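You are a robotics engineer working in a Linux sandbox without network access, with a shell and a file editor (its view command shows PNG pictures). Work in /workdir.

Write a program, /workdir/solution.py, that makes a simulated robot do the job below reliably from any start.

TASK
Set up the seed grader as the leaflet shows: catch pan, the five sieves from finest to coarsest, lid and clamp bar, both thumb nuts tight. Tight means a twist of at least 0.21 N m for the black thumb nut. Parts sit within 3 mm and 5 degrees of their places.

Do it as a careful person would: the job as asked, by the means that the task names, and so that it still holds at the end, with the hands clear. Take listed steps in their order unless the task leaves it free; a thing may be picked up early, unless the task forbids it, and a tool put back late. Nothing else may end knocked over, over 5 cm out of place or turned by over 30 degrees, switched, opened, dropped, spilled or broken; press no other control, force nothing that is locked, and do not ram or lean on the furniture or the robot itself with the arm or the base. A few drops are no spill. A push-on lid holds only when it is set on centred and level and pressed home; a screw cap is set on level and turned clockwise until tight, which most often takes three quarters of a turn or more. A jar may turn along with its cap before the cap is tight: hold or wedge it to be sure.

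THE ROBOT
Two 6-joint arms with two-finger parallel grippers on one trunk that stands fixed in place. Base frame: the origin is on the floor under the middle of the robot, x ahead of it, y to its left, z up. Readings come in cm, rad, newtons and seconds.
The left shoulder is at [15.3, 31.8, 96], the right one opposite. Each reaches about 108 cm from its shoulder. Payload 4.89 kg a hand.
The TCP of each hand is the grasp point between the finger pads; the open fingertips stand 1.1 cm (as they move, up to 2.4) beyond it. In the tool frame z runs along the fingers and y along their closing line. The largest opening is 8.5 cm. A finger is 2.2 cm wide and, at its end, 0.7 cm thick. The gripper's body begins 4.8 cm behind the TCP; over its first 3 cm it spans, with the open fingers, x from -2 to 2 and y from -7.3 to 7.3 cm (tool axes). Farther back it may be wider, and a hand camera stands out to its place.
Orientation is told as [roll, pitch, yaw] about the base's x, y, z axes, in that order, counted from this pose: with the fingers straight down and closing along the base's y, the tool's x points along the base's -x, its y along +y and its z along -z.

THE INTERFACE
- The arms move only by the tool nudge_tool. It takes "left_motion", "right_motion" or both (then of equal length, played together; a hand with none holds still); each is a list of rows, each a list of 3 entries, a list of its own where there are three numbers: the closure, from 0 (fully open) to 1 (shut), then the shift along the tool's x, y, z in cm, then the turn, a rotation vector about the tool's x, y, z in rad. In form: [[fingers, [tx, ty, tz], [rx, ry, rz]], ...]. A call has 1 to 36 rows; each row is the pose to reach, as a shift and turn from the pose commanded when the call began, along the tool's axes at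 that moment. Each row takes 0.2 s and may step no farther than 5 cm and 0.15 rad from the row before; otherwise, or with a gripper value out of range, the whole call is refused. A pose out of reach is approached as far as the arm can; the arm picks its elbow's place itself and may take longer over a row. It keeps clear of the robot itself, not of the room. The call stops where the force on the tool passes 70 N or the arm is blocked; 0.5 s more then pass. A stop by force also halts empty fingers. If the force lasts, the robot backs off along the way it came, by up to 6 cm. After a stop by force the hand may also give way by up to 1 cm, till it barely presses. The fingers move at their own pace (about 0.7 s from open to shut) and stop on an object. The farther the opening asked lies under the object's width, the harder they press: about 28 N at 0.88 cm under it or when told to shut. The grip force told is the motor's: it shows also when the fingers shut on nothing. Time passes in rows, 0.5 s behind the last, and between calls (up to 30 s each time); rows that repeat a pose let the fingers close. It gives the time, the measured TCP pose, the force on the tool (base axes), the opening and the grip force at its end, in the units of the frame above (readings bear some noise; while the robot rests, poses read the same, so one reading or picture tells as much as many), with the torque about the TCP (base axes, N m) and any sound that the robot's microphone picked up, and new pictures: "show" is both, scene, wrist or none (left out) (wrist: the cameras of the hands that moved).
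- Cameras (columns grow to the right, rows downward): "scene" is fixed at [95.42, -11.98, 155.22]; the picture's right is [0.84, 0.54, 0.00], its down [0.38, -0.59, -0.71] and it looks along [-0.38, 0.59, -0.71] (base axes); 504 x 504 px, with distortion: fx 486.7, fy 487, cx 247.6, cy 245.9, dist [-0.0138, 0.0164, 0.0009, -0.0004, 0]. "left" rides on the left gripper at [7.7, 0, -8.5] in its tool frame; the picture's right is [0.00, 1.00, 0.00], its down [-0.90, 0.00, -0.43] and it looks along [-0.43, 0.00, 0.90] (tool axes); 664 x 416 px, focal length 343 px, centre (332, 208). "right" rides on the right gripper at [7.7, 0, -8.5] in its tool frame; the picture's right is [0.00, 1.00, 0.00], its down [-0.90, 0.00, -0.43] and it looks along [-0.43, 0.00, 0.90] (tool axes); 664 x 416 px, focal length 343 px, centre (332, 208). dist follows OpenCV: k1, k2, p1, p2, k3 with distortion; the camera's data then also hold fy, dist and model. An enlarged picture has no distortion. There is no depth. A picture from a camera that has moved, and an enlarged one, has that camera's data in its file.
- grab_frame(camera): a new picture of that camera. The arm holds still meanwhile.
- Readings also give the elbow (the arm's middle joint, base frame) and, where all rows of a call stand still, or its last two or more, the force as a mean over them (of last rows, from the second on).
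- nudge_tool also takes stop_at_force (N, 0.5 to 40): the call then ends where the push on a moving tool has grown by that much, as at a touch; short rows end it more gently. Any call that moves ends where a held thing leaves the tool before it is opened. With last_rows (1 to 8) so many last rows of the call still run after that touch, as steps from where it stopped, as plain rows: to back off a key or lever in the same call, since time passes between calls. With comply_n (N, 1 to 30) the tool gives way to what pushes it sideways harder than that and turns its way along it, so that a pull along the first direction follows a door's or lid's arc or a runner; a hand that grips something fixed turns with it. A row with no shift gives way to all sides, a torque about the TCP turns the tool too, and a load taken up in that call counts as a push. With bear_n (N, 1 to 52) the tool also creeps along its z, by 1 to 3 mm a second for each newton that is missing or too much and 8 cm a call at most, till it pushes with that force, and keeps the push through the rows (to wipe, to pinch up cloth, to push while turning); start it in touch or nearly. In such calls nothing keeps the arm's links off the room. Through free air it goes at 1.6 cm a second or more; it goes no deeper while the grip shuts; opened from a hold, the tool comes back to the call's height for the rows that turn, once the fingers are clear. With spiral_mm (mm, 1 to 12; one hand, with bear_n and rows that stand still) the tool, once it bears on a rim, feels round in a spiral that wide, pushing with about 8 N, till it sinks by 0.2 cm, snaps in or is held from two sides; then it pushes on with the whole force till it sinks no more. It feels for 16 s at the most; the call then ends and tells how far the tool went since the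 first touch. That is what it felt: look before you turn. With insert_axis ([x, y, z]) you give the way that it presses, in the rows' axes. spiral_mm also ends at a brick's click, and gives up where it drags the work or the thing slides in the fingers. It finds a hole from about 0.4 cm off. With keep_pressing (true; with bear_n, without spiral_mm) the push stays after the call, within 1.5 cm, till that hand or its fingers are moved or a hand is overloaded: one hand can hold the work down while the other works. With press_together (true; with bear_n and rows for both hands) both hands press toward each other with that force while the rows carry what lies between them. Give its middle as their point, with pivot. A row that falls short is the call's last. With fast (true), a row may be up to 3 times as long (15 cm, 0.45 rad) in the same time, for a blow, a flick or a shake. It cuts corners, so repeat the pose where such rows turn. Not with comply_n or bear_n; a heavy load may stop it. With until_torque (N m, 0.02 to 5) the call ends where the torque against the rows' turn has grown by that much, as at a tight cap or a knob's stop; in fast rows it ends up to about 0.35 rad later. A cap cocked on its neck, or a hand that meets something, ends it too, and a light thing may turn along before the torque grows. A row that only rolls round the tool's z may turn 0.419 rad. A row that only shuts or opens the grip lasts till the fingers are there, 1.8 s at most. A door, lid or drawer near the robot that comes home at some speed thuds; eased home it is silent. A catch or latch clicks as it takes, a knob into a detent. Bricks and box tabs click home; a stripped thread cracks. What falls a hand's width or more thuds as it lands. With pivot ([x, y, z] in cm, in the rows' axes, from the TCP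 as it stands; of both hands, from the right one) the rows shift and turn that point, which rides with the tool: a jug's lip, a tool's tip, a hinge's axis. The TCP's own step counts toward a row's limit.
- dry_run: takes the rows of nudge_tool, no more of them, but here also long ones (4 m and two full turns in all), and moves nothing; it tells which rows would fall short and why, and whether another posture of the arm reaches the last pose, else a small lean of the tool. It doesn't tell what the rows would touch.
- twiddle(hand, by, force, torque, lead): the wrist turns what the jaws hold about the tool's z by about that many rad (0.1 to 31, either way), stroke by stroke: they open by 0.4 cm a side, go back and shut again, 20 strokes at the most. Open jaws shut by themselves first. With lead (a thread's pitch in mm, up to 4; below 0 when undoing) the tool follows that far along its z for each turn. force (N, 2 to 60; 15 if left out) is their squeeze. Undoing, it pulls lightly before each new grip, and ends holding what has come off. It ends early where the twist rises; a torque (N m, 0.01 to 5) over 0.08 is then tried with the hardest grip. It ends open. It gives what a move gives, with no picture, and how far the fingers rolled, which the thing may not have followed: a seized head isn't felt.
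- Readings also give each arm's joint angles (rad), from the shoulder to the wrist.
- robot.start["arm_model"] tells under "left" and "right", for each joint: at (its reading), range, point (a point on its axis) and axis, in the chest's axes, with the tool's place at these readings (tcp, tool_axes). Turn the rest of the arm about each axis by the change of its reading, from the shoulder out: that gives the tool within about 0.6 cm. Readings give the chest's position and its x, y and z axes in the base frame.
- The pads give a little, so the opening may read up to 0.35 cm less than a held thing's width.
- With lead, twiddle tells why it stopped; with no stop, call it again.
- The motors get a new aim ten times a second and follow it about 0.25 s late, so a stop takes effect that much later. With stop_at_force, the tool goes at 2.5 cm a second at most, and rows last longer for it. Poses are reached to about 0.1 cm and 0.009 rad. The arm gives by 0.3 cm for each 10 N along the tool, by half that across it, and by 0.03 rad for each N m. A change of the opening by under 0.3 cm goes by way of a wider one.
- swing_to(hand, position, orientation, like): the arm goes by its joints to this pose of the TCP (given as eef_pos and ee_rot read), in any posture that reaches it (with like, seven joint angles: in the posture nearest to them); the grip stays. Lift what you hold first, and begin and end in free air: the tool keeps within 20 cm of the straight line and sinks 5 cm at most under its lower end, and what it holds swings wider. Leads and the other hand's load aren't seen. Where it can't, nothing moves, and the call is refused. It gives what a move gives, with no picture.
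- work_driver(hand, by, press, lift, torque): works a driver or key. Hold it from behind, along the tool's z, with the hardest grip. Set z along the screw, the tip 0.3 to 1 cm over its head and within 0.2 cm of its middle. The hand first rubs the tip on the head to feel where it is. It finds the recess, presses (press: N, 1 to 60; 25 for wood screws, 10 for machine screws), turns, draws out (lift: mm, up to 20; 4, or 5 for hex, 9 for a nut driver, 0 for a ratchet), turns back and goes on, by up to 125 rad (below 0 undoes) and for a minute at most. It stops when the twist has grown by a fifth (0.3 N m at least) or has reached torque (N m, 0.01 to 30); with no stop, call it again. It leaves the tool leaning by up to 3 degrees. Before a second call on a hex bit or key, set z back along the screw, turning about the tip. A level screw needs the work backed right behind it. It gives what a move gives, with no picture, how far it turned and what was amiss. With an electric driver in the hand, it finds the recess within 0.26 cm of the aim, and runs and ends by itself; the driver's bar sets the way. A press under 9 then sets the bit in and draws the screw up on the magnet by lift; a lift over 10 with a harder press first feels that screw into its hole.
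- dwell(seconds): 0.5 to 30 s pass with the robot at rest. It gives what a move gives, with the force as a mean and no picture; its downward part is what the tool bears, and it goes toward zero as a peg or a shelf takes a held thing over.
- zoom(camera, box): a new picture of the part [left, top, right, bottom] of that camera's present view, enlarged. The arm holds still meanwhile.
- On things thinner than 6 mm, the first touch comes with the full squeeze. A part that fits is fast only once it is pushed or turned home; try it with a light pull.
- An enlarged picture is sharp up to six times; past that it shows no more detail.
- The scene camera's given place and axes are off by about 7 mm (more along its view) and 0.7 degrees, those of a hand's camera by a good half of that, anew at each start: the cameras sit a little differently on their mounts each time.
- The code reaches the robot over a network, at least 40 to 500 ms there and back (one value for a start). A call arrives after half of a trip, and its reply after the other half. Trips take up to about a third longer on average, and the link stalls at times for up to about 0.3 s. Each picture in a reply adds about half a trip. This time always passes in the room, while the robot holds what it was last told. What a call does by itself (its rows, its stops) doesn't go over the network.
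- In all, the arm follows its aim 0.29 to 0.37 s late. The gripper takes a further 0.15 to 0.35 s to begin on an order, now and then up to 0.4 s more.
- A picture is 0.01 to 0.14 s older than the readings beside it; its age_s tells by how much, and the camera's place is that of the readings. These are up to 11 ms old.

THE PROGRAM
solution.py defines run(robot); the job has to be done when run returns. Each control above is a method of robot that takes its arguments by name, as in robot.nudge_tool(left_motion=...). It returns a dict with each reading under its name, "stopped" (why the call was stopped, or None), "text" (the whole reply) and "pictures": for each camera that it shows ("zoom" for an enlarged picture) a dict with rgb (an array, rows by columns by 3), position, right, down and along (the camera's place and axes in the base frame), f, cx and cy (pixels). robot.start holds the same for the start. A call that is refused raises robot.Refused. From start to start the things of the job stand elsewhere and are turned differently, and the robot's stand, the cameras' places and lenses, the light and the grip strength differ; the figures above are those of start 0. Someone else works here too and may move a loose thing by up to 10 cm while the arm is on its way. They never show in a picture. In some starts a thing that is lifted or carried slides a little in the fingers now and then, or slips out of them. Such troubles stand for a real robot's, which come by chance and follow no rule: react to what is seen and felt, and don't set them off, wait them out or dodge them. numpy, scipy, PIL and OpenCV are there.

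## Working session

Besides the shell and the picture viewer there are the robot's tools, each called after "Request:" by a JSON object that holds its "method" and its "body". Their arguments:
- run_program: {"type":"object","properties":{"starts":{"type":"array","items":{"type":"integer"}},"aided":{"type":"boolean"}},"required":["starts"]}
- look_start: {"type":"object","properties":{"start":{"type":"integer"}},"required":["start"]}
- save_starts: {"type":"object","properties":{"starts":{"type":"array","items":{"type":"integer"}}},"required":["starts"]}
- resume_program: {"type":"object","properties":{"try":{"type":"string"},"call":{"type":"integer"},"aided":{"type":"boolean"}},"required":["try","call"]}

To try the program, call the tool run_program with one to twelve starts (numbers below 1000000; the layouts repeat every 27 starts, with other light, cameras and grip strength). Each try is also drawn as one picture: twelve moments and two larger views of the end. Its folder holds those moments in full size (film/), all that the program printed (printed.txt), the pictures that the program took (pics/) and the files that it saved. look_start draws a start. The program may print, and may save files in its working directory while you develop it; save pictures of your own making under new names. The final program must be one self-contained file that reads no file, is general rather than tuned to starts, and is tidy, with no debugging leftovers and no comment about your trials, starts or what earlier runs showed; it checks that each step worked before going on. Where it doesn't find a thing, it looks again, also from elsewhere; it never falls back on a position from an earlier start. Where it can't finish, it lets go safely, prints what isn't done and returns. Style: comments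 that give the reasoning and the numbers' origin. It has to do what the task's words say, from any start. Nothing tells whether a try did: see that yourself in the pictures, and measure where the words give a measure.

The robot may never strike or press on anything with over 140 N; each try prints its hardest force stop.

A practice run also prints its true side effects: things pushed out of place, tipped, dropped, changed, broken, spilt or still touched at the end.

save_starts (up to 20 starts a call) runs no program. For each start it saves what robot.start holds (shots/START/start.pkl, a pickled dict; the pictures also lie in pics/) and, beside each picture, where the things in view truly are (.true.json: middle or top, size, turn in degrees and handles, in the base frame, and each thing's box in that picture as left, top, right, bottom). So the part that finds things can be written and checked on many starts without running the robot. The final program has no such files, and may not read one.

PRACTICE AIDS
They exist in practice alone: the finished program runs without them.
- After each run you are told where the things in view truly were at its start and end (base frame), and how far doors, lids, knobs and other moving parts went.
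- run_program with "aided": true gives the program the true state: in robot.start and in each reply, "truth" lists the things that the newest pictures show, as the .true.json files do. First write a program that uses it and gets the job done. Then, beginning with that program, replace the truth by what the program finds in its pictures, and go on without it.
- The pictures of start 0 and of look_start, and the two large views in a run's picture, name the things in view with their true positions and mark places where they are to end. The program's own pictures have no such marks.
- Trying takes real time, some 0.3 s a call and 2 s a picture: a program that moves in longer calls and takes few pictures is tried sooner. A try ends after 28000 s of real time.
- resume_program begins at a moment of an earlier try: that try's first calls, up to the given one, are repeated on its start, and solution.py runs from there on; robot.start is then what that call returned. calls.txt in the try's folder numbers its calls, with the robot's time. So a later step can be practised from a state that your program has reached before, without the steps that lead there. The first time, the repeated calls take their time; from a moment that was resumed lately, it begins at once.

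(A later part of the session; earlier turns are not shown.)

```bash
cd /workdir; ls; wc -l src/*; cat build.sh; cat src/10_head.py src/20_kin.py src/30_hand.py
```

```text
__pycache__
build.sh
dev
pics
runs
shots
solution.py
src
start0
   94 src/10_head.py
  259 src/20_kin.py
  146 src/30_hand.py
  286 src/40_plan.py
  246 src/50_see.py
  171 src/60_find.py
  191 src/70_eyes.py
  403 src/80_job.py
 1796 total
#!/bin/sh
cd /workdir; if [ "$1" = final ]; then cat src/*.py > solution.py; else cat src/*.py dev/debug.py $1 > solution.py; fi; python3 -m py_compile solution.py; python3 -m pyflakes solution.py 2>/dev/null | head; wc -l solution.py
"""Sets up the seed grader: catch pan, five sieves, lid, clamp bar and two thumb nuts.

Lengths are in cm, angles in rad, forces in N.  A pose is [x, y, z, roll, pitch, yaw] of the
TCP, as the robot reads it.  Pitch leans the hand about the fingers' closing line, so the pads
stay upright and a part can be held level by a leaning hand.  That matters, because the stand
is often too far away for a hand that points straight down.
"""
from collections import namedtuple
from contextlib import suppress
from functools import lru_cache
from itertools import combinations

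import cv2
import numpy as np
from scipy.optimize import least_squares
from scipy.sparse.csgraph import dijkstra
from scipy.spatial.transform import Rotation

# ------------------------------------------------------------------------------------------
# The grader's sizes, measured in enlarged pictures and by touch
# ------------------------------------------------------------------------------------------
TABLE = 74.0                    # height of the bench top
BASE_HALF = (8.5, 5.75)         # the stand's base, along and across the line of its rods
BASE_TOP = TABLE + 4.4
ROD_OFFSET = 6.2                # from the stand's middle; the bar's holes match
ROD_RADIUS = 0.6
ROD_TOP = TABLE + 25.2
THREAD_RADIUS, THREAD_LENGTH = 0.4, 2.5
THREAD_START = ROD_TOP - 0.65   # a nut slides down this far before its thread takes
NUT_HOME = TABLE + 23.75        # and is tight here, on the bar
BAR_HALF = (7.8, 1.3)
LEAFLET_WIDTH, LEAFLET_HEIGHT, LEAFLET_LEAN = 42.0, 26.5, 0.52
NESTING = 0.6                   # a sieve's foot goes this deep into the dish below

# radius: half the outline; width: where it is gripped; low: the pads stay this far above the
# part's underside, clear of the bench, of the rim it nests in, or of the lid's plate.
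Shape = namedtuple('Shape', 'radius height width low')
DISH = Shape(3.9, 3.2, 7.8, 0.95)
LID = Shape(3.9, 2.4, 2.7, 1.1)
BAR = Shape(7.9, 1.2, 2.6, 0.2)
NUT = Shape(1.6, 1.9, 3.2, 0.5)
STAND = Shape(10.3, 5.0, 11.5, 0.0)

# In the leaflet's order; the meshes are 0.5, 1, 2, 3 and 5 mm.  level: the height of the seated
# part's underside; rod: which rod it goes on, 0 for the middle.
Part = namedtuple('Part', 'shape level rod')
PARTS = {name: Part(DISH, BASE_TOP + index * (DISH.height - NESTING), 0)
         for index, name in enumerate(('catch pan', 'blue sieve', 'green sieve', 'yellow sieve',
                                       'orange sieve', 'red sieve'))}
PARTS.update({'lid': Part(LID, TABLE + 20.0, 0), 'clamp bar': Part(BAR, TABLE + 22.6, 0),
              'first nut': Part(NUT, THREAD_START, 1), 'second nut': Part(NUT, THREAD_START, -1)})
NUTS = [name for name, part in PARTS.items() if part.shape is NUT]

HOVER = 1.2                     # a part is brought in this high, in case it slides in the fingers
LOOK_LIFT = 6.5                 # a part is looked at from this far above its holding pose

UP = np.array([0.0, 0.0, 1.0])


class Trouble(Exception):
    """A step did not work out; the message says what was seen or felt."""


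def heading(angle):
    """Level unit vector(s) at that angle from the base's x."""
    angle = np.asarray(angle, float)
    return np.stack([np.cos(angle), np.sin(angle), np.zeros_like(angle)], -1)


def wrap(angle, period=2 * np.pi):
    return (angle + period / 2) % period - period / 2


def norm(v):
    return np.linalg.norm(v, axis=-1)


def unit(v):
    return v / np.maximum(norm(v), 1e-9)[..., None]


def dot(a, b):
    return (a * b).sum(-1)


def turned(vector):
    return Rotation.from_rotvec(vector).as_matrix()


def grid(*axes):
    """All combinations of the given values, one to a row."""
    return np.stack(np.meshgrid(*axes, indexing='ij'), -1).reshape(-1, len(axes)).astype(float)


# ------------------------------------------------------------------------------------------
# The robot's shape and reach
# ------------------------------------------------------------------------------------------
# Link lengths as robot.start["arm_model"] gives them.
SIDES = {'left': 1.0, 'right': -1.0}
UPPER_ARM, FOREARM, WRIST_ASIDE, WRIST_LINK, WRIST_TO_TCP = 42.5, 39.2, 13.4, 10.0, 24.2
ROLL_LIMIT = 2.93               # the last joint stops at 3.05
SPARE_REACH = 0.35              # keeps the elbow bent by 0.18 rad, off its singular posture
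FULL_GAP = 8.5
FINGERS_DOWN = np.diag([-1.0, 1.0, -1.0])


def shoulder(side):
    return np.array([6.0, 42.0 * SIDES[side], 96.0])


def parking(side):
    """Where an idle hand waits: drawn in before its shoulder, higher than all on the bench."""
    return np.append(shoulder(side) + (38.0, 0.0, 16.0), np.zeros(3))


def tool_axes(poses):
    """The tool's x, y and z as columns."""
    return Rotation.from_euler('xyz', np.asarray(poses)[..., 3:]).as_matrix() @ FINGERS_DOWN


def shifted(poses, by):
    by = np.asarray(by, float)
    return np.asarray(poses, float) + np.concatenate([by, np.zeros_like(by)], -1)


Posture = namedtuple('Posture', 'spare roll yaw joints')


def posture(side, poses):
    """Inverse kinematics with the elbow up and the wrist outward, as the arms stand at first.

    Gives the reach to spare, the last joint's angle, the yaw counted on the way that this
    joint can go, and the corners of the arm from the elbow to the tool's flange.
    """
    poses = np.atleast_2d(poses)
    sign, origin, axes = SIDES[side], shoulder(side), tool_axes(poses)
    tool_x, tool_z = axes[:, :, 0], axes[:, :, 2]
    wrist = poses[:, :3] - WRIST_TO_TCP * tool_z - origin
    pan = (np.arctan2(wrist[:, 1], wrist[:, 0])
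           + sign * np.arcsin(np.minimum(WRIST_ASIDE / norm(wrist[:, :2]), 1.0)))
    ahead, aside = heading(pan), heading(pan + np.pi / 2)
    link = unit(np.cross(tool_z, aside))
    bend = wrist - WRIST_LINK * link
    out, up = dot(bend, ahead), bend[:, 2]
    span = np.hypot(out, up)
    rise = np.arctan2(up, out) + np.arccos(np.clip(
        (UPPER_ARM ** 2 + span ** 2 - FOREARM ** 2) / (2 * UPPER_ARM * span), -1, 1))
    elbow = UPPER_ARM * (np.cos(rise)[:, None] * ahead + np.sin(rise)[:, None] * UP)
    roll = np.arctan2(dot(np.cross(link, tool_x), tool_z), -dot(link, tool_x))
    # The joint housings stand out 2 cm beyond the points where their axes cross.
    joints = np.stack([elbow, bend + sign * WRIST_ASIDE * aside,
                       bend + sign * (WRIST_ASIDE + 2) * aside, bend, bend - 2 * link,
                       wrist + link, wrist + 10 * tool_z], 1) + origin
    # Nearer than 22 cm to the shoulder's axis the hand would meet the upper arm.
    spare = np.minimum(UPPER_ARM + FOREARM - span, out - 22.0)
    return Posture(spare, roll, pan + roll + wrap(poses[:, 5] - pan - roll), joints)


def linkage_angle(gap):
    """The fingers swing on 5.75 cm links; this gives tips 1.1 to 2.4 cm beyond the TCP."""
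    return np.arccos((gap / 2 - 0.57) / 5.75)


def fingertip(gap):
    return 5.75 * np.sin(linkage_angle(gap)) - 3.31


def balls(centres, radius):
    centres = np.reshape(centres, (-1, 3))
    return np.column_stack([centres, np.full(len(centres), radius)])


@lru_cache(maxsize=None)
def gripper_balls(gap):
    """The gripper as balls (x, y, z, radius) in the tool frame, drawn from its pictures."""
    y, tip, swing = gap / 2, fingertip(gap), linkage_angle(gap) - 1.005
    crank = (3.06 + 3.18 * np.cos(swing), -8.31 + 3.18 * np.sin(swing))
    members = [((y + 0.35, tip - 0.35), (y + 0.35, tip - 3.4), 0.75, 0.35),    # pad
               ((y + 1.0, tip - 1.0), (y + 2.8, tip - 4.8), 0.4, 0.35),        # its back
               ((y + 2.55, tip - 5.05), crank, 0.8, 0.65),                     # outer link
               ((y + 0.75, tip - 4.4), (1.3, -7.7), 1.35, 0.65)]               # inner link
    parts = [balls(np.linspace((sx * x, sy * a[0], a[1]), (sx * x, sy * b[0], b[1]), 7), radius)
             for a, b, x, radius in members for sx in (-1, 1) for sy in (-1, 1)]
    parts += [balls(grid([0], [-3.6, -1.2, 1.2, 3.6], [-8.0]), 1.7),           # body
              balls(grid([0], [-1, 1], [-6.3]), 1.6),
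              balls(grid([0], [0], [-10.8, -13.0]), 3.9),
              balls(grid([-4.5], [-0.9, 0.9], [-11.3, -10.1, -9.0]), 1.2),     # box on its back
              balls(grid([8.1], [-0.5, 0.5], [-9.9]), 1.9),                    # camera
              balls([(4.5, 0, -11.7), (6.0, 0, -11.0)], 1.1)]                  # its stalk
    return np.vstack(parts)


def part_balls(shape, at, axes):
    """A part's outer wall as balls, given the middle of its underside and its axes."""
    if shape is BAR:
        centres = grid(np.linspace(-7.3, 7.3, 15), [-0.8, 0.8], [0.6])
    else:
        rim = heading(np.arange(24) * np.pi / 12) * (shape.radius - 0.55)
        centres = np.vstack([rim + z * UP for z in np.linspace(0.6, shape.height - 0.6, 3)])
    return balls(at + centres @ axes.T, 0.65)


def robot_balls(side, poses, tool):
    """Centres (poses x balls x 3) and radii of an arm that carries the balls `tool`."""
    poses = np.atleast_2d(poses)
    joints = posture(side, poses).joints
    arm = np.concatenate([np.linspace(joints[:, i], joints[:, i + 1], count + 1, axis=1)[:, 1:]
                          for i, count in enumerate((12, 1, 5, 1, 4, 3))], 1)
    hand = poses[:, None, :3] + tool[:, :3] @ tool_axes(poses).transpose(0, 2, 1)
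    # The links are 4 to 4.4 cm in radius; the rest covers the arm model's 0.6 cm.
    radii = np.concatenate([np.full(arm.shape[1] - 3, 5.2), np.full(3, 4.2), tool[:, 3]])
    return np.concatenate([arm, hand], 1), radii


class Room:
    """What an arm has to keep clear of, as upright cylinders and boxes."""

    def __init__(self):
        self.cylinders, self.boxes = [], []

    def add_cylinder(self, at, radius, top, bottom=TABLE):
        self.cylinders.append((at[0], at[1], radius, top, bottom))

    def add_box(self, centre, axes, half):
        self.boxes.append(tuple(np.asarray(a, np.float32) for a in (centre, axes, half)))

    def add_block(self, at, yaw, half, top, bottom=TABLE):
        self.add_box((at[0], at[1], (top + bottom) / 2), turned(yaw * UP),
                     (*half, (top - bottom) / 2))

    def distance(self, points):
        """From each point to the nearest obstacle; 0 within one."""
        points = np.asarray(points, np.float32)
        x, y, z = np.moveaxis(points, -1, 0).copy()
        least = np.full(x.shape, 1e4, np.float32)
        for cx, cy, radius, top, bottom in np.array(self.cylinders, np.float32):
            beside = np.maximum(np.sqrt((x - cx) ** 2 + (y - cy) ** 2) - radius, 0)
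            beyond = np.maximum(np.maximum(z - top, bottom - z), 0)
            least = np.minimum(least, beside ** 2 + beyond ** 2)
        for centre, axes, half in self.boxes:
            least = np.minimum(least, sum(
                np.maximum(abs(x * a[0] + y * a[1] + z * a[2] - centre @ a) - h, 0) ** 2
                for a, h in zip(axes.T, half)))
        return np.sqrt(least)

    def clearance(self, side, poses, tool):
        """Free room round the arm at each pose; -9 where it can't take the pose."""
        poses = np.atleast_2d(poses)
        arm = posture(side, poses)
        can = (arm.spare > SPARE_REACH) & (abs(arm.roll) < ROLL_LIMIT)
        result = np.full(len(poses), -9.0)
        if can.any():
            centres, radii = robot_balls(side, poses[can], tool)
            # The bench's height is well known, so the fingertips may come close to it.
            over_bench = 10 * (centres[..., 2] - radii - TABLE)
            # The other arm is parked: it lies within 14 cm of the line back from its hand.
            ahead, aside, _ = np.moveaxis(centres - parking(side)[:3] * (1, -1, 1), -1, 0)
            other_arm = np.hypot(ahead.clip(0), aside) - 14.0
            free = np.minimum(self.distance(centres), other_arm) - radii
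            result[can] = np.minimum(free, over_bench).min(1)
        return result


# ------------------------------------------------------------------------------------------
# Ways through the room
# ------------------------------------------------------------------------------------------
FREE = 1.5                      # clearance of quick moves; tighter places are crept through
OPEN_AIR = 2.6                  # more than the gripper has anywhere between the rods
CRUISE = TABLE + 9.0            # lowest TCP on a way: what it holds passes over small things
POSE_WEIGHTS = np.array([1, 1, 1, 15, 15, 6.0])     # cm that a rad counts for in a way's length


def between(a, b, step, turn):
    """Poses from a (left out) to b, at most `step` and `turn` apart."""
    count = max(norm(b[:3] - a[:3]) / step, abs(b[3:] - a[3:]).sum() / turn, 1)
    return np.linspace(a, b, int(np.ceil(count)) + 1)[1:]


def way_out(clearance, pose):
    """Corners of a way from a tight place, such as between the rods, to open air, or None.

    Straight rays are sent out, in place and turn at once, as far as they keep a given clearance
    or at least get no tighter.  If none gets out, longer ones start from the most promising ends.
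    """
    here = clearance(pose)[0]
    if here >= OPEN_AIR:
        return [pose]
    random = np.random.default_rng(0)
    plain = shifted(np.zeros(6), [UP, *heading(np.arange(36) * np.pi / 18)])
    for least in (1.2, 0.8, 0.5, 0.3, 0.15):
        ways, widest = [[pose]], np.array([here])
        for length in (12, 22, 32, 35, 35, 35):
            parent = random.integers(len(ways), size=300)
            ends, widest = np.array([way[-1] for way in ways])[parent], widest[parent]
            steps = random.normal(size=ends.shape) * random.choice([0.1, 1], ends.shape)
            steps[:, 2], steps[:, 3], steps[:len(plain)] = abs(steps[:, 2]), 0, plain
            steps = 0.6 * unit(steps) / POSE_WEIGHTS
            alive, merit = np.arange(len(ends)), np.full(len(ends), -np.inf)
            while len(alive):
                room = clearance(ends[alive] + steps[alive])
                passable = room >= np.clip(widest[alive] - 0.1, -2, least)
                alive, room = alive[passable], room[passable]
                ends[alive] += steps[alive]
                if (room >= OPEN_AIR).any():
                    best = alive[room.argmax()]
                    return ways[parent[best]] + [ends[best]]
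                gone = norm((ends[alive] - pose) * POSE_WEIGHTS)
                merit[alive], widest[alive] = room + 0.15 * gone, np.maximum(widest[alive], room)
                alive = alive[gone < length]
            best = np.argsort(-merit)[:25]
            ways, widest = [ways[parent[i]] + [ends[i]] for i in best], widest[best]
    return None


def find_way(side, clearance, start, goal, toll):
    """Corners of a short free way between two poses in free air, or None.

    A lazy roadmap: the cheapest chain through some trial poses is checked, its first blocked
    leg is struck out, and so on.  `toll` gives the cost of a cm at each place.
    """
    random = np.random.default_rng(0)
    for count, spread in ((60, 7.0), (160, 14.0)):
        lifts = [shifted(end, up * UP + back * unit((shoulder(side) - end[:3]) * (1, 1, 0)))
                 for end in (start, goal) for up in (0, 4, 9, 16, 24) for back in (0, 8, 16)
                 if up or back]
        trials = start + random.random((count, 1)) * (goal - start)
        trials += random.normal(size=(count, 6)) * spread * (1, 1, 1, 0, 0.02, 0.03)
        trials = np.vstack([lifts, trials])
        trials[:, 2] = np.maximum(trials[:, 2], CRUISE)
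        nodes = np.vstack([start, goal, trials[clearance(trials) >= FREE + 0.5]])
        nodes[:, 5] = posture(side, nodes).yaw
        legs = nodes[None] - nodes[:, None]
        tolls = np.mean([toll(nodes[:, None, :3] + t * legs[..., :3]) for t in (0.2, 0.5, 0.8)], 0)
        cost = norm(legs * POSE_WEIGHTS) * tolls + 3.0
        free = set()
        for _ in range(1200):
            total, before = dijkstra(cost, indices=0, return_predecessors=True)
            if not np.isfinite(total[1]):
                break
            chain = [1]
            while chain[0]:
                chain.insert(0, before[chain[0]])
            for a, b in zip(chain, chain[1:]):
                if (a, b) not in free:
                    if clearance(between(nodes[a], nodes[b], 1.5, 0.08)).min() < FREE - 0.1:
                        cost[a, b] = cost[b, a] = np.inf
                        break
                    free.add((a, b))
            else:
                return list(nodes[chain[1:]])
    return None


# ------------------------------------------------------------------------------------------
# Moving one hand
# ------------------------------------------------------------------------------------------
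# A part in the fingers: the middle of its underside and its axes, in the tool frame.
Load = namedtuple('Load', 'name at axes')

# How a part is held: by which hand, at what pitch, and how far the TCP is ahead of and above the
# middle of its underside.  A cant leans the hand sideways too, pads and all.
Grip = namedtuple('Grip', 'side pitch offset height cant', defaults=[0.0])


class Slip(Trouble):
    def __init__(self, name, at):
        super().__init__(f'the {name} slipped out of the fingers')
        self.name, self.at = name, at


class Hand:
    """One arm.  Rows count from the commanded pose, so that pose is kept in `aim`.

    The true pose strays from the aim while the arm moves: by 0.05 cm when it creeps, by up to
    0.5 cm when it is quick.  So every move that has to be exact ends in slow rows.
    """

    def __init__(self, robot, side):
        self.robot, self.side = robot, side
        self.reply = robot.start
        self.aim = self.pose
        self.opening = FULL_GAP
        self.load = None

    def read(self, name):
        return np.array(self.reply[f'{self.side}_{name}'], float)

    @property
    def pose(self):
        pose = np.concatenate([self.read('eef_pos'), self.read('ee_rot')])
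        pose[5] = posture(self.side, pose).yaw[0]
        return pose

    @property
    def gap(self):
        return float(self.read('finger_gap'))

    def balls(self):
        """The gripper and what it holds, in the tool frame."""
        if self.load is None:
            return gripper_balls(self.opening)
        shape = PARTS[self.load.name].shape
        return np.vstack([gripper_balls(shape.width), part_balls(shape, *self.load[1:])])

    def note_load(self, name, at, axes):
        tool = tool_axes(self.pose)
        self.load = Load(name, (at - self.pose[:3]) @ tool, tool.T @ axes)

    def load_at(self, pose):
        """Where the load is, and its axes, with the hand at that pose."""
        return pose[:3] + tool_axes(pose) @ self.load.at, tool_axes(pose) @ self.load.axes

    def bringing(self, at, yaw):
        """The pose that has the load level at `at`."""
        up = FINGERS_DOWN @ self.load.axes[:, 2]
        pose = np.array([0, 0, 0, 0, -np.arctan2(up[0], up[2]), yaw])
        return shifted(pose, at - self.load_at(pose)[0])

    def grip(self):
        pose = self.bringing(np.zeros(3), 0.0)
        return Grip(self.side, pose[4], pose[0], pose[2])

    def play(self, poses, **options):
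        """Runs the poses as rows; tells why the robot stopped early, or None."""
        # A call takes 36 rows, and a rotation vector flips at half a turn.
        calls = np.ceil(max(len(poses) / 36, abs(poses[-1][5] - self.aim[5]) / 2.8))
        for part in np.array_split(np.array(poses), calls):
            axes = tool_axes(self.aim)
            shifts = (part[:, :3] - self.aim[:3]) @ axes
            turns = Rotation.from_matrix(axes.T @ tool_axes(part)).as_rotvec()
            closure = float(np.clip(1 - self.opening / FULL_GAP, 0, 1))
            rows = [[closure, shift.tolist(), turn.tolist()] for shift, turn in zip(shifts, turns)]
            self.reply = self.robot.nudge_tool(**{f'{self.side}_motion': rows}, **options)
            why = self.reply['stopped']
            if why is None and norm((self.pose - part[-1]) * POSE_WEIGHTS) > 2:
                why = 'short of its goal'
            if why is None:
                self.aim = part[-1].copy()
            elif "row's line" in why:
                # After a stop that was asked for, the aim is that point of the way which the
                # tool got to.  After any other it is the measured pose.
                ends = np.vstack([self.aim, part])
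                way = np.linspace(ends[:-1], ends[1:], 100).reshape(-1, 6)
                self.aim = way[norm((way - self.pose) * POSE_WEIGHTS).argmin()]
            else:
                self.aim = self.pose
            if self.load and self.gap < PARTS[self.load.name].shape.width - 0.5:
                slip, self.load = Slip(self.load.name, self.load_at(self.pose)[0]), None
                raise slip
            if why:
                return why
        return None

    def rest(self, rows=1):
        self.play([self.aim] * rows)

    def twist(self):
        """How hard the hand turns what it holds, clockwise seen from above, in N m."""
        return self.read('wrist_torque')[2]

    def ease(self):
        """Gives way till nothing pushes; the arm yields 0.015 cm to the newton, 0.03 lengthwise."""
        if norm(self.read('force')) > 2:
            self.rest(2)
            tool = tool_axes(self.aim)
            give = tool @ (self.read('mean force') @ tool * (0.015, 0.015, 0.03))
            self.play([shifted(self.aim, give.clip(-0.5, 0.5))])

    def fingers(self, opening):
        self.opening = min(opening, FULL_GAP)
        self.rest()

    def trim(self, trust):
        """Draws the record of the commanded pose, which is never told, toward the measured one.

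        The wrist may rest 0.009 rad off for good, and that would bend every long move.
        """
        self.aim = self.aim + trust * (self.pose - self.aim) * np.repeat([0.5, 0.08], 3)

    def glide(self, goal):
        """A quick straight move through free air that starts and ends gently."""
        count = len(between(self.aim, goal, 1.9, 0.085)) + 1
        eased = (1 - np.cos(np.linspace(0, np.pi, count + 1)[1:])) / 2
        why = self.play(self.aim + eased[:, None] * (goal - self.aim))
        if why:
            raise Trouble(f'the {self.side} arm was {why}')
        self.trim(0.5)

    def creep(self, goal, force, step=0.4, turn=0.06):
        """A slow straight move that ends at a push of `force`; tells whether it did."""
        if self.play(between(self.aim, goal, step, turn), stop_at_force=force):
            return True
        self.trim(1.0)
        return False

    def creep_to_height(self, height, force, step=0.4):
        return self.creep(shifted(self.aim, (height - self.aim[2]) * UP), force, step)
```

```bash
cd /workdir; cat src/40_plan.py src/50_see.py
```

```text
# ------------------------------------------------------------------------------------------
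# The bench as far as it is known, and how to take hold of what lies on it
# ------------------------------------------------------------------------------------------
# Where a part lies or is to go: the middle of its underside, and its heading.
Place = namedtuple('Place', 'at yaw')

# Below -30 degrees the camera, then under the hand, would sweep things off the bench.
PITCHES = np.radians([-30, -25, -20, *range(-16, 17, 2), 20, 25, 30, 35, 40, 45, 50])
CANT = 0.21                     # at more, the higher pad would pass over the 1.2 cm bar


def open_gap(shape):
    """Opening for taking a part or letting it go: 0.7 cm to spare a side, if there is that."""
    return min(shape.width + 1.4, FULL_GAP)


def grip_height(shape, pitch):
    """The TCP's height above a part's underside that puts the pads' lowest corner at `low`."""
    return shape.low + fingertip(shape.width) * np.cos(pitch) + 0.95 * abs(np.sin(pitch))


def holding(at, pitch, offset, height, cant, yaw):
    """Poses of a hand that holds a part level at `at`."""
    pitch, offset, height, cant, yaw = np.broadcast_arrays(pitch, offset, height, cant, yaw)
    up = np.cos(cant)[..., None] * UP + np.sin(cant)[..., None] * heading(yaw - np.pi / 2)
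    tcp = at + offset[..., None] * heading(yaw) + height[..., None] * up
    turns = Rotation.from_euler('yxz', np.stack([pitch, cant, yaw], -1).reshape(-1, 3))
    return np.concatenate([tcp, turns.as_euler('xyz').reshape(tcp.shape)], -1)


def yaws_at(shape, place, step):
    """The pads must lie along the bar's sides; round parts may be taken from any side."""
    if shape is BAR:
        return place.yaw + np.array([0, np.pi])
    return np.radians(np.arange(0, 360, step))


def merits(room, side, shape, poses, lifts):
    """How good these holding poses are: mostly their clearance, up to 1.5 cm.

    The hand also has to rise from them by each of `lifts`.  A stretched arm and a wrist near
    its stop count against a pose, as they leave no room for corrections.
    """
    flat = poses.reshape(-1, 6)
    merit = np.full(len(flat), 1.5)
    for lift in lifts:
        good = merit > 0
        if good.any():
            merit[good] = np.minimum(merit[good], room.clearance(
                side, shifted(flat[good], lift * UP), gripper_balls(open_gap(shape))))
    arm = posture(side, shifted(flat, max(lifts) * UP))
    ease = (1 - 0.12 * np.clip(2.5 - arm.spare, 0, 3) - 0.01 * abs(arm.roll)
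            - 0.5 * np.maximum(abs(arm.roll) - 2.6, 0) - 0.1 * abs(flat[:, 4]))
    return np.where(merit > 0, merit * ease, -1.0).reshape(poses.shape[:-1])


def longest_stroke(merit):
    """Count and last index of the longest run of usable yaws, which go once round."""
    best, run = (0, 0), 0
    for index, usable in enumerate(np.tile(merit > 0.45, 2)):
        run = run + 1 if usable else 0
        best = max(best, (min(run, len(merit)), index % len(merit)))
    return best


class Site:
    """A place to take a part from or to bring it to, with the room that a hand has there.

    depth: how far the part goes into a rim or down a rod; lifts: the lowest and highest that the
    hand gets there, counted from its holding pose; step: degrees between the yaws tried.
    """

    def __init__(self, room, shape, place, depth, lifts, step, screwed=False):
        self.room, self.shape, self.place, self.depth = room, shape, place, depth
        self.lifts, self.step, self.screwed = lifts, step, screwed

    def rate(self, grips):
        """The merit of each grip at its best yaw; a nut also needs a good stroke to be turned."""
        yaws = yaws_at(self.shape, self.place, self.step)
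        result = np.zeros(len(grips))
        for side in SIDES:
            mine = [i for i, grip in enumerate(grips) if grip.side == side]
            if not mine:
                continue
            numbers = np.array([grips[i][1:] for i in mine])
            poses = holding(self.place.at, *numbers.T[..., None], yaws)
            merit = merits(self.room, side, self.shape, poses, self.lifts)
            result[mine] = merit.max(1)
            if self.screwed:
                stroke = np.array([longest_stroke(row)[0] - 1 for row in merit]) * self.step
                result[mine] = np.minimum(stroke / 115, 1) * 1.5 - 0.5 * abs(poses[:, 0, 4])
        return result

    def options(self, grip):
        poses = holding(self.place.at, *grip[1:], yaws_at(self.shape, self.place, 2))
        poses[:, 5] = posture(grip.side, poses).yaw
        return poses, merits(self.room, grip.side, self.shape, poses, self.lifts)

    def pose(self, grip, near_yaw):
        """The best holding pose for this grip; of equally good ones that nearest `near_yaw`."""
        poses, merit = self.options(grip)
        best = (merit - 0.02 * abs(poses[:, 5] - near_yaw)).argmax()
        if merit[best] <= 0:
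            raise Trouble(f'the {grip.side} hand has no room at {self.place.at.round(1)}')
        return poses[best]

    def stroke(self, grip):
        """The pose from which a nut can be turned clockwise farthest, and how far that is."""
        poses, merit = self.options(grip)
        count, last = longest_stroke(merit)
        if count < 15:
            raise Trouble(f'the {grip.side} hand has no room to turn the nut')
        whole = np.radians(2 * (count - 1))
        angle = min(whole, 4.0)
        return poses[last] - (0, 0, 0, 0, 0, (whole - angle) / 2), angle


def grips_for(shape, sides):
    offsets = (-3.0, 0.0, 3.0) if shape is BAR else (0.0,)
    return [Grip(side, pitch, offset, grip_height(shape, pitch))
            for side in sides for pitch in PITCHES for offset in offsets]


def best_grip(grips, here, there):
    """Merit and grip that suit two sites best, given their ratings.

    Off its middle the bar is held less surely.  With the camera under a leaning hand, the held
    part is seen edge on.
    """
    merit = 0.85 * np.minimum(here, there) + 0.15 * np.maximum(here, there)
    merit -= [0.06 * abs(grip.offset) + 0.5 * max(-0.25 - grip.pitch, 0) for grip in grips]
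    merit[np.minimum(here, there) <= 0] = -np.inf
    return merit.max(), grips[merit.argmax()]


class Bench:
    """Where everything is, as last seen."""

    def __init__(self):
        self.stand = None           # Place
        self.loose = {}             # name: Place, of the parts that lie on the bench
        self.fitted = {}            # name: height of the underside, of the parts on the stand
        self.tall = []              # the box round the leaflet, once it is found
        self.area = []              # outline of where things were found: surely bench top

    def rod(self, which):
        return self.stand.at * (1, 1, 0) + which * ROD_OFFSET * heading(self.stand.yaw)

    def seat(self, name):
        """Where the part is, or is to be put, on the stand."""
        part = PARTS[name]
        return Place(self.rod(part.rod) + self.fitted.get(name, part.level) * UP, self.stand.yaw)

    def room(self, without=(), stack=True):
        room = Room()
        if not len(self.area):      # before the first look the leaflet may be anywhere
            room.add_cylinder((0, 0), 200.0, TABLE + LEAFLET_HEIGHT)
        if self.stand is None:
            return room
        # The pads come within 0.95 cm of the base by design; 0.5 cm less keeps that from
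        # hiding how near they are to the rods.
        room.add_block(*self.stand, BASE_HALF, BASE_TOP if stack else BASE_TOP - 0.5)
        for which in (-1, 1):
            room.add_cylinder(self.rod(which), ROD_RADIUS, ROD_TOP - THREAD_LENGTH)
            if which not in without:
                room.add_cylinder(self.rod(which), THREAD_RADIUS, ROD_TOP)
        places = dict(self.loose)
        if stack:
            places.update({name: self.seat(name) for name in self.fitted})
        for name, (at, yaw) in places.items():
            shape = PARTS[name].shape
            if name in without:
                continue
            if shape is BAR:
                room.add_block(at, yaw, BAR_HALF, at[2] + shape.height, at[2])
            else:
                room.add_cylinder(at, shape.radius, at[2] + shape.height, at[2])
        for box in self.tall:
            room.add_box(*box)
        return room

    def widen_area(self):
        points = [*self.area, *(place.at[:2] for place in (self.stand, *self.loose.values()))]
        self.area = cv2.convexHull(np.float32(points))[:, 0].astype(float)

    def inset(self, points):
        """How far within the known bench area the points lie."""
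        edges = np.roll(self.area, -1, 0) - self.area
        inward = unit(np.stack([-edges[:, 1], edges[:, 0]], -1))
        return (points[..., :2] @ inward.T - dot(self.area, inward)).min(-1)

    def carrying_toll(self, shape, points):
        """A part is best carried low and over bare bench, where a slip does least harm."""
        below = points * (1, 1, 0) + TABLE * UP
        return (1 + (points[..., 2] - CRUISE).clip(0) / 5 + (-self.inset(points)).clip(0, 6)
                + (shape.radius + 1.5 - self.room().distance(below)).clip(0, 2))

    def site_on_bench(self, name, place, step=4):
        return Site(self.room([name]), PARTS[name].shape, place, 0.0, (0, LOOK_LIFT), step)

    def site_on_stand(self, name):
        part, seat = PARTS[name], self.seat(name)
        depth = ROD_TOP - part.level if part.shape in (BAR, NUT) else NESTING
        if part.shape is not NUT:
            return Site(self.room([name], stack=False), part.shape, seat, depth,
                        (0, depth + HOVER), 2)
        screwed = name in self.fitted
        return Site(self.room([part.rod, name, 'clamp bar']), NUT, seat, depth,
                    (screwed * (NUT_HOME - seat.at[2]), depth + HOVER), 6, screwed)

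    def site_for(self, name, spot):
        return self.site_on_bench(name, spot) if spot else self.site_on_stand(name)

    def free_spots(self, name):
        """Up to 14 places, well apart, where the part could be put down with room round it."""
        low, high = self.area.min(0), self.area.max(0)
        points = grid(np.arange(low[0], high[0]), np.arange(low[1], high[1]), [TABLE])
        space = np.minimum(self.room([name]).distance(points) - PARTS[name].shape.radius, 5)
        space = np.minimum(space, self.inset(points)) - 0.02 * norm(points - self.stand.at)
        spots = []
        while len(spots) < 14 and space.max() > 0.5:
            spots.append(points[space.argmax()])
            space[norm(points - spots[-1]) < 5] = 0
        yaws = np.arange(6) * np.pi / 6 if PARTS[name].shape is BAR else [0.0]
        return [Place(at, yaw) for at in spots for yaw in yaws]

    def plan_drag(self, name, grips, least):
        """A canted grip and a spot to drag the part to, both of more merit than `least`, or None.

        Close beside or behind the stand only a canted hand has room.  Its hold is too poor for
        lifting, but 6 cm along the bench bring the part out into the open.
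        """
        shape, (at, yaw) = PARTS[name].shape, self.loose[name]
        site = self.site_on_bench(name, self.loose[name], 2)
        # The cant brings the lower fingertip 0.4 cm down; a dragged bar may be held at its end.
        canted = [Grip(side, pitch, 2 * offset, height + max(0.6 - shape.low, 0.15), cant)
                  for side, pitch, offset, height, _ in grips for cant in (-CANT, CANT)]
        merit = site.rate(canted)
        if merit.max() <= least:
            return None
        grip, best = canted[merit.argmax()], None
        pose, wall = site.pose(grip, 0.0), part_balls(shape, at, turned(yaw * UP))[:, :3]
        for way in heading(np.arange(12) * np.pi / 6):
            shifts = np.arange(7)[:, None] * way
            rooms = (site.room.distance(wall + shifts[:, None]).min(1),
                     site.room.clearance(grip.side, shifted(pose, shifts),
                                         gripper_balls(open_gap(shape))))
            if all(room.min() > min(room[0] - 0.05, 1.0) for room in rooms):
                spot = Place(at + shifts[-1], yaw)
                merit = self.site_on_bench(name, spot, 16).rate(grips).max()
                if merit > least:
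                    least, best = merit, (grip, spot)
        return best

    def plan(self, name, sides, relay_cost):
        """The grip for the part's next move, and a spot to put it down at, if it needs one.

        Where no grip suits both its place on the bench and its seat, the part goes to a spot
        from which it can be taken anew, by the other hand or at another pitch.
        """
        grips = grips_for(PARTS[name].shape, sides)
        start = self.loose[name]
        here = self.site_on_bench(name, start).rate(grips)
        drag = here.max() < 0.4 and self.plan_drag(name, grips, max(here.max(), 0))
        if drag:
            return drag
        there = self.site_on_stand(name).rate(grips)
        merit, grip = best_grip(grips, here, there)
        best = (merit, grip, None)
        bound = min(best_grip(grips, site, np.full(len(grips), 1.5))[0] for site in (here, there))
        if merit < bound - relay_cost:
            for spot in self.free_spots(name):
                midway = self.site_on_bench(name, spot, 16).rate(grips)
                first, grip = best_grip(grips, here, midway)
                second = best_grip(grips, midway, there)[0]
                detour = (norm(spot.at - start.at) + norm(spot.at - self.stand.at)
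                          - norm(start.at - self.stand.at))
                merit = 0.9 * min(first, second) + 0.1 * max(first, second)
                merit -= relay_cost + 0.003 * detour
                if min(first, second) > 0 and merit > best[0]:
                    best = (merit, grip, spot)
        if best[0] == -np.inf:
            raise Trouble(f'no hand can get at the {name}')
        return best[1:]


# ------------------------------------------------------------------------------------------
# Measuring in pictures: the known edges of a part are laid onto the edges that a picture shows
# ------------------------------------------------------------------------------------------
class View:
    """A picture without distortion, its camera, and what the robot hides of it."""

    def __init__(self, camera, picture, body, mount):
        self.camera, self.rgb = camera, np.asarray(picture['rgb'], np.uint8)
        # cx and cy count from the picture's corner, OpenCV from the first pixel's middle.
        self.f, self.centre = picture['f'], np.array([picture['cx'], picture['cy']]) - 0.5
        self.given = np.array([picture[key] for key in ('position', 'right', 'down', 'along')])
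        self.body = body
        self.remount(mount)

    def remount(self, mount):
        """Corrects the camera's given place by a shift and a turn in its own axes."""
        self.eye = self.given[0] + mount[:3] @ self.given[1:]
        self.axes = turned(mount[3:]).T @ self.given[1:]
        self.cover = None

    def hide(self, more):
        """Counts more balls among what blocks the view."""
        self.body, self.cover = np.vstack([self.body, *more]), None

    def depth(self, points):
        return np.maximum((points - self.eye) @ self.axes[2], 0.1)

    def project(self, points):
        across = (points - self.eye) @ self.axes[:2].T
        return self.centre + self.f * across / self.depth(points)[..., None]

    def rays(self, pixels):
        return unit((pixels - self.centre) / self.f @ self.axes[:2] + self.axes[2])

    def shows(self, points):
        """Which of the points lie in the picture and not behind the robot."""
        if self.cover is None:
            self.cover = np.full(self.rgb.shape[:2], 1e3, np.float32)
            depth = self.depth(self.body[:, :3])
            rim = heading(np.arange(12) * np.pi / 6) @ self.axes
            for ball, far in sorted(zip(self.body, depth), key=lambda pair: -pair[1]):
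                if far > ball[3] + 1:
                    outline = self.project(ball[:3] + (ball[3] + 0.15) * rim)
                    cv2.fillConvexPoly(self.cover, outline.astype(np.int32), far - ball[3])
        pixels = np.array(self.project(points), np.float32, ndmin=3)
        cover = cv2.remap(self.cover, pixels, None, cv2.INTER_NEAREST)
        return cover.reshape(points.shape[:-1]) > self.depth(points)

    def sample(self, pixels, blur=0.0):
        """The colours at a table of pixels, from the picture blurred by about that many."""
        picture = blurred(self, max(round(2 * np.log2(max(blur, 0.1))), -2))
        return cv2.remap(picture, np.float32(pixels), None, cv2.INTER_LINEAR,
                         borderMode=cv2.BORDER_REPLICATE)


@lru_cache(maxsize=10)
def blurred(view, level):
    """The picture in linear light, where an edge lies at the middle of its slope."""
    linear = cv2.LUT(view.rgb, np.linspace(0, 1, 256, dtype=np.float32) ** 2.2)
    return cv2.GaussianBlur(linear, None, 2 ** (level / 2))


def circle(radius, height, count, x=0.0):
    """An edge, as rows of a point and the way it runs there: anticlockwise seen from above."""
    angles = (np.arange(count) + 0.5) * 2 * np.pi / count
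    return np.stack([radius * heading(angles) + (x, 0, height), heading(angles + np.pi / 2)], 1)


def line(start, end, count):
    points = np.linspace(start, end, 2 * count + 1)[1::2]
    return np.stack([points, np.tile(unit(points[1] - points[0]), (count, 1))], 1)


def oblong(half, height, counts):
    corners = [(sx * half[0], sy * half[1], height)
               for sx, sy in ((-1, -1), (1, -1), (1, 1), (-1, 1), (-1, -1))]
    return np.vstack([line(corners[i], corners[i + 1], counts[i % 2]) for i in range(4)])


def facing(edge, eye, sign=1):
    """That part of an edge whose wall faces the eye, or with sign -1 faces away."""
    return edge[sign * dot(np.cross(edge[:, 1], UP), eye - edge[:, 0]) > 0]


def rounded(core, radius, eye):
    """The outline of a rod or a rounded edge, given its core."""
    aside = unit(np.cross(core[:, 1], eye - core[:, 0]))
    return np.stack([core[:, 0] + radius * aside, core[:, 1]], 1)


def edges_of(shape, eye):
    """The edges of a part that show from `eye`, both in the part's own frame."""
    if shape is DISH:
        edges = [circle(3.87, 3.2, 60), circle(3.67, 3.2, 48), facing(circle(3.9, 0.6, 36), eye)]
    elif shape is LID:
        edges = [circle(3.9, 0.8, 60), facing(circle(1.38, 2.3, 36), eye, -1),
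                 facing(circle(1.4, 0.9, 36), eye)]
    elif shape is NUT:
        edges = [circle(1.4, 1.9, 36), circle(0.42, 1.9, 20), facing(circle(1.5, 0.6, 20), eye)]
    elif shape is BAR:
        edges = [oblong(np.subtract(BAR_HALF, 0.03), 1.2, (24, 8))]
        edges += [circle(0.5, 1.2, 16, x) for x in (-ROD_OFFSET, ROD_OFFSET)]
    else:
        edges = [circle(radius, 5.0, 48) for radius in (3.63, 4.3)]
        core = np.subtract(BASE_HALF, 0.45)
        edges += [rounded(facing(oblong(core, 3.95, (16, 10)), eye, -1), 0.45, eye),
                  rounded(facing(oblong(core, 0.45, (16, 10)), eye), 0.45, eye)]
        for x in (-ROD_OFFSET, ROD_OFFSET):
            foot, neck = (x, 0, 12.0), (x, 0, 22.0)
            edges += [rounded(line(*ends, 8), ROD_RADIUS, eye) for ends in ((foot, neck), (neck, foot))]
            edges += [circle(0.33, ROD_TOP - TABLE, 12, x)]
    return edges


# A part's place and axes as one picture has them.  support: how well the picture bears the
# edges out, 0 for clutter and near 1 at best; points, normals, pixels: the edges as found.
Sighting = namedtuple('Sighting', 'at axes support view points normals pixels')

# Steps in hue count double: shadows, wood grain and wire mesh change only the brightness.
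COLOUR_AXES = np.float32([[1, 1, 1], [2.4, -2.4, 0], [1.4, 1.4, -2.8]]).T / 3
FAINT = 0.06                    # a slope, as a share of the brightness, that counts as half an edge


def trace(view, shape, at, axes):
    """The edge points in view: in the part's frame, as pixels, and their normals there."""
    edges = np.vstack(edges_of(shape, (view.eye - at) @ axes))
    seen = view.shows(at + edges[:, 0] @ axes.T)
    local, ways = edges[seen, 0], edges[seen, 1]
    pixels = view.project(at + local @ axes.T)
    along = unit(view.project(at + (local + 0.01 * ways) @ axes.T) - pixels)
    return local, pixels, along[:, ::-1] * (1, -1), seen.mean()


def slopes(view, pixels, normals, offsets, blur):
    """How steeply the colour changes across and along the edges, at offsets across them."""
    centres = pixels[:, None] + offsets[:, None] * normals[:, None]
    across = max(blur, 0.6) * normals[:, None]
    along = 1.5 * across[..., ::-1] * (1, -1)
    a, b, c, d = (view.sample(centres + i * across + j * along, blur) @ COLOUR_AXES
                  for i in (-1, 1) for j in (-1, 1))
    brightness = (a + b + c + d)[..., 0].mean(1, keepdims=True) + 0.1
    return norm(a + b - c - d) / brightness, norm(a - b + c - d) / brightness / 1.5


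def agreement(across, along):
    """1 on a clear edge that runs as it should, -1 on one that crosses it, 0 on none."""
    return (across ** 2 - along ** 2) / (across ** 2 + along ** 2 + FAINT ** 2)


def fit(view, shape, at, axes, freedoms):
    """Lays a part's edges onto the picture; None if too little of it is in view.

    Each of `freedoms` is a shift and a turn by which the part may lie off `at` and `axes`, either
    way.  All their combinations are tried on ever finer grids, since the nearest edge is often
    the wrong one; least squares then give the last fraction of a pixel.
    """
    freedoms = np.array(freedoms, float)
    trials = grid(*[np.linspace(-1, 1, 13)] * len(freedoms))
    gone, span = np.zeros(len(freedoms)), np.inf        # span: pixels searched either way
    while True:
        local, pixels, normals, share = trace(view, shape, at, axes)
        if share < (0.3 if shape is STAND else 0.45):       # a stack hides the stand's ring
            return None
        arms = local @ axes.T
        rates = np.stack([dot(view.project(at + arms + 0.01 * (way[:3] + np.cross(way[3:], arms)))
                              - pixels, normals) for way in freedoms], 1) / 0.01
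        _, gains, mixes = np.linalg.svd(rates / np.sqrt(len(rates)), full_matrices=False)
        span = min(span / 3, gains[0])
        if span > 1.8:
            # What hardly shows, as a move along the line of sight, stays open till it does.
            moves = trials * (span / np.maximum(gains, span)) @ mixes
            moves = moves[abs(gone + moves).max(1) < 1.2]
            step = max(span / 12, 0.3)
            index = np.rint(moves @ rates.T / step).astype(int)
            most = abs(index).max()
            merit = agreement(*slopes(view, pixels, normals, step * np.arange(-most, most + 1),
                                      span / 9))
            move = moves[merit[np.arange(len(pixels)), index + most].sum(1).argmax()]
        else:
            offsets = np.linspace(-1.6, 1.6, 33)
            across, along = slopes(view, pixels, normals, offsets, 0.7)
            peaks = np.arange(len(pixels)), across.argmax(1)
            found, merit = offsets[peaks[1]], agreement(across[peaks], along[peaks])
            good = (abs(found) < 1.55) & (merit > 0.3)
            move = np.zeros(len(freedoms))
            for _ in range(4):
                weighted = rates.T * good * merit / (1 + ((rates @ move - found) / 0.6) ** 2)
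                move = np.linalg.solve(weighted @ rates + np.eye(len(move)), weighted @ found)
        gone = gone + move
        at, axes = at + move @ freedoms[:, :3], turned(move @ freedoms[:, 3:]) @ axes
        if span <= 1.8:
            support = (merit / (1 + (rates @ move - found) ** 4)).mean()
            return Sighting(at, axes, support, view, local[good], normals[good],
                            (pixels + found[:, None] * normals)[good])


def on_bench(shape, reach):
    """The freedoms of a part that lies flat, somewhere within `reach`."""
    ways = np.diag([reach, reach, 0, 0, 0, reach / 8])
    return ways[[0, 1, 5] if shape in (BAR, STAND) else [0, 1]]


def place_of(sighting):
    return Place(sighting.at, np.arctan2(sighting.axes[1, 0], sighting.axes[0, 0]))


def reconcile(sightings):
    """The cameras' mounts that make their pictures agree, and the places that follow.

    `sightings` lists, for each name, that thing as seen from different places.
    """
    views = {seen.view for row in sightings.values() for seen in row}
    cameras = sorted({view.camera for view in views})
    # The stated errors of the mounts: 0.7 cm and 0.7 degrees, a good half of that on a hand.
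    errors = np.outer([1 if camera == 'scene' else 0.55 for camera in cameras],
                      np.repeat([0.7, 0.012], 3)).ravel()

    def unpack(values):
        places = [Place(np.array([x, y, TABLE]), yaw)
                  for x, y, yaw in values[len(errors):].reshape(-1, 3)]
        return dict(zip(cameras, values[:len(errors)].reshape(-1, 6))), dict(zip(sightings, places))

    def misfits(values):
        mounts, places = unpack(values)
        result = [values[:len(errors)] / errors]
        for view in views:
            view.remount(mounts[view.camera])
        for name, row in sightings.items():
            at, yaw = places[name]
            result.append([(yaw - place_of(row[0]).yaw) / 0.02])    # round parts show no yaw
            axes = turned(yaw * UP)
            for seen in row:
                way = np.sign(seen.axes[:, 0] @ axes[:, 0])         # both ends look alike
                pixels = seen.view.project(at + seen.points * (way, way, 1) @ axes.T)
                result.append(dot(pixels - seen.pixels, seen.normals))
        return np.concatenate(result)

    values = np.concatenate([0 * errors] + [(*row[0].at[:2], place_of(row[0]).yaw)
                                            for row in sightings.values()])
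    for pixels in (3.0, 0.4):           # misfits beyond these count for less
        values = least_squares(misfits, values, x_scale='jac', loss='soft_l1', f_scale=pixels,
                               max_nfev=10).x
    misfits(values)
    return unpack(values)
```

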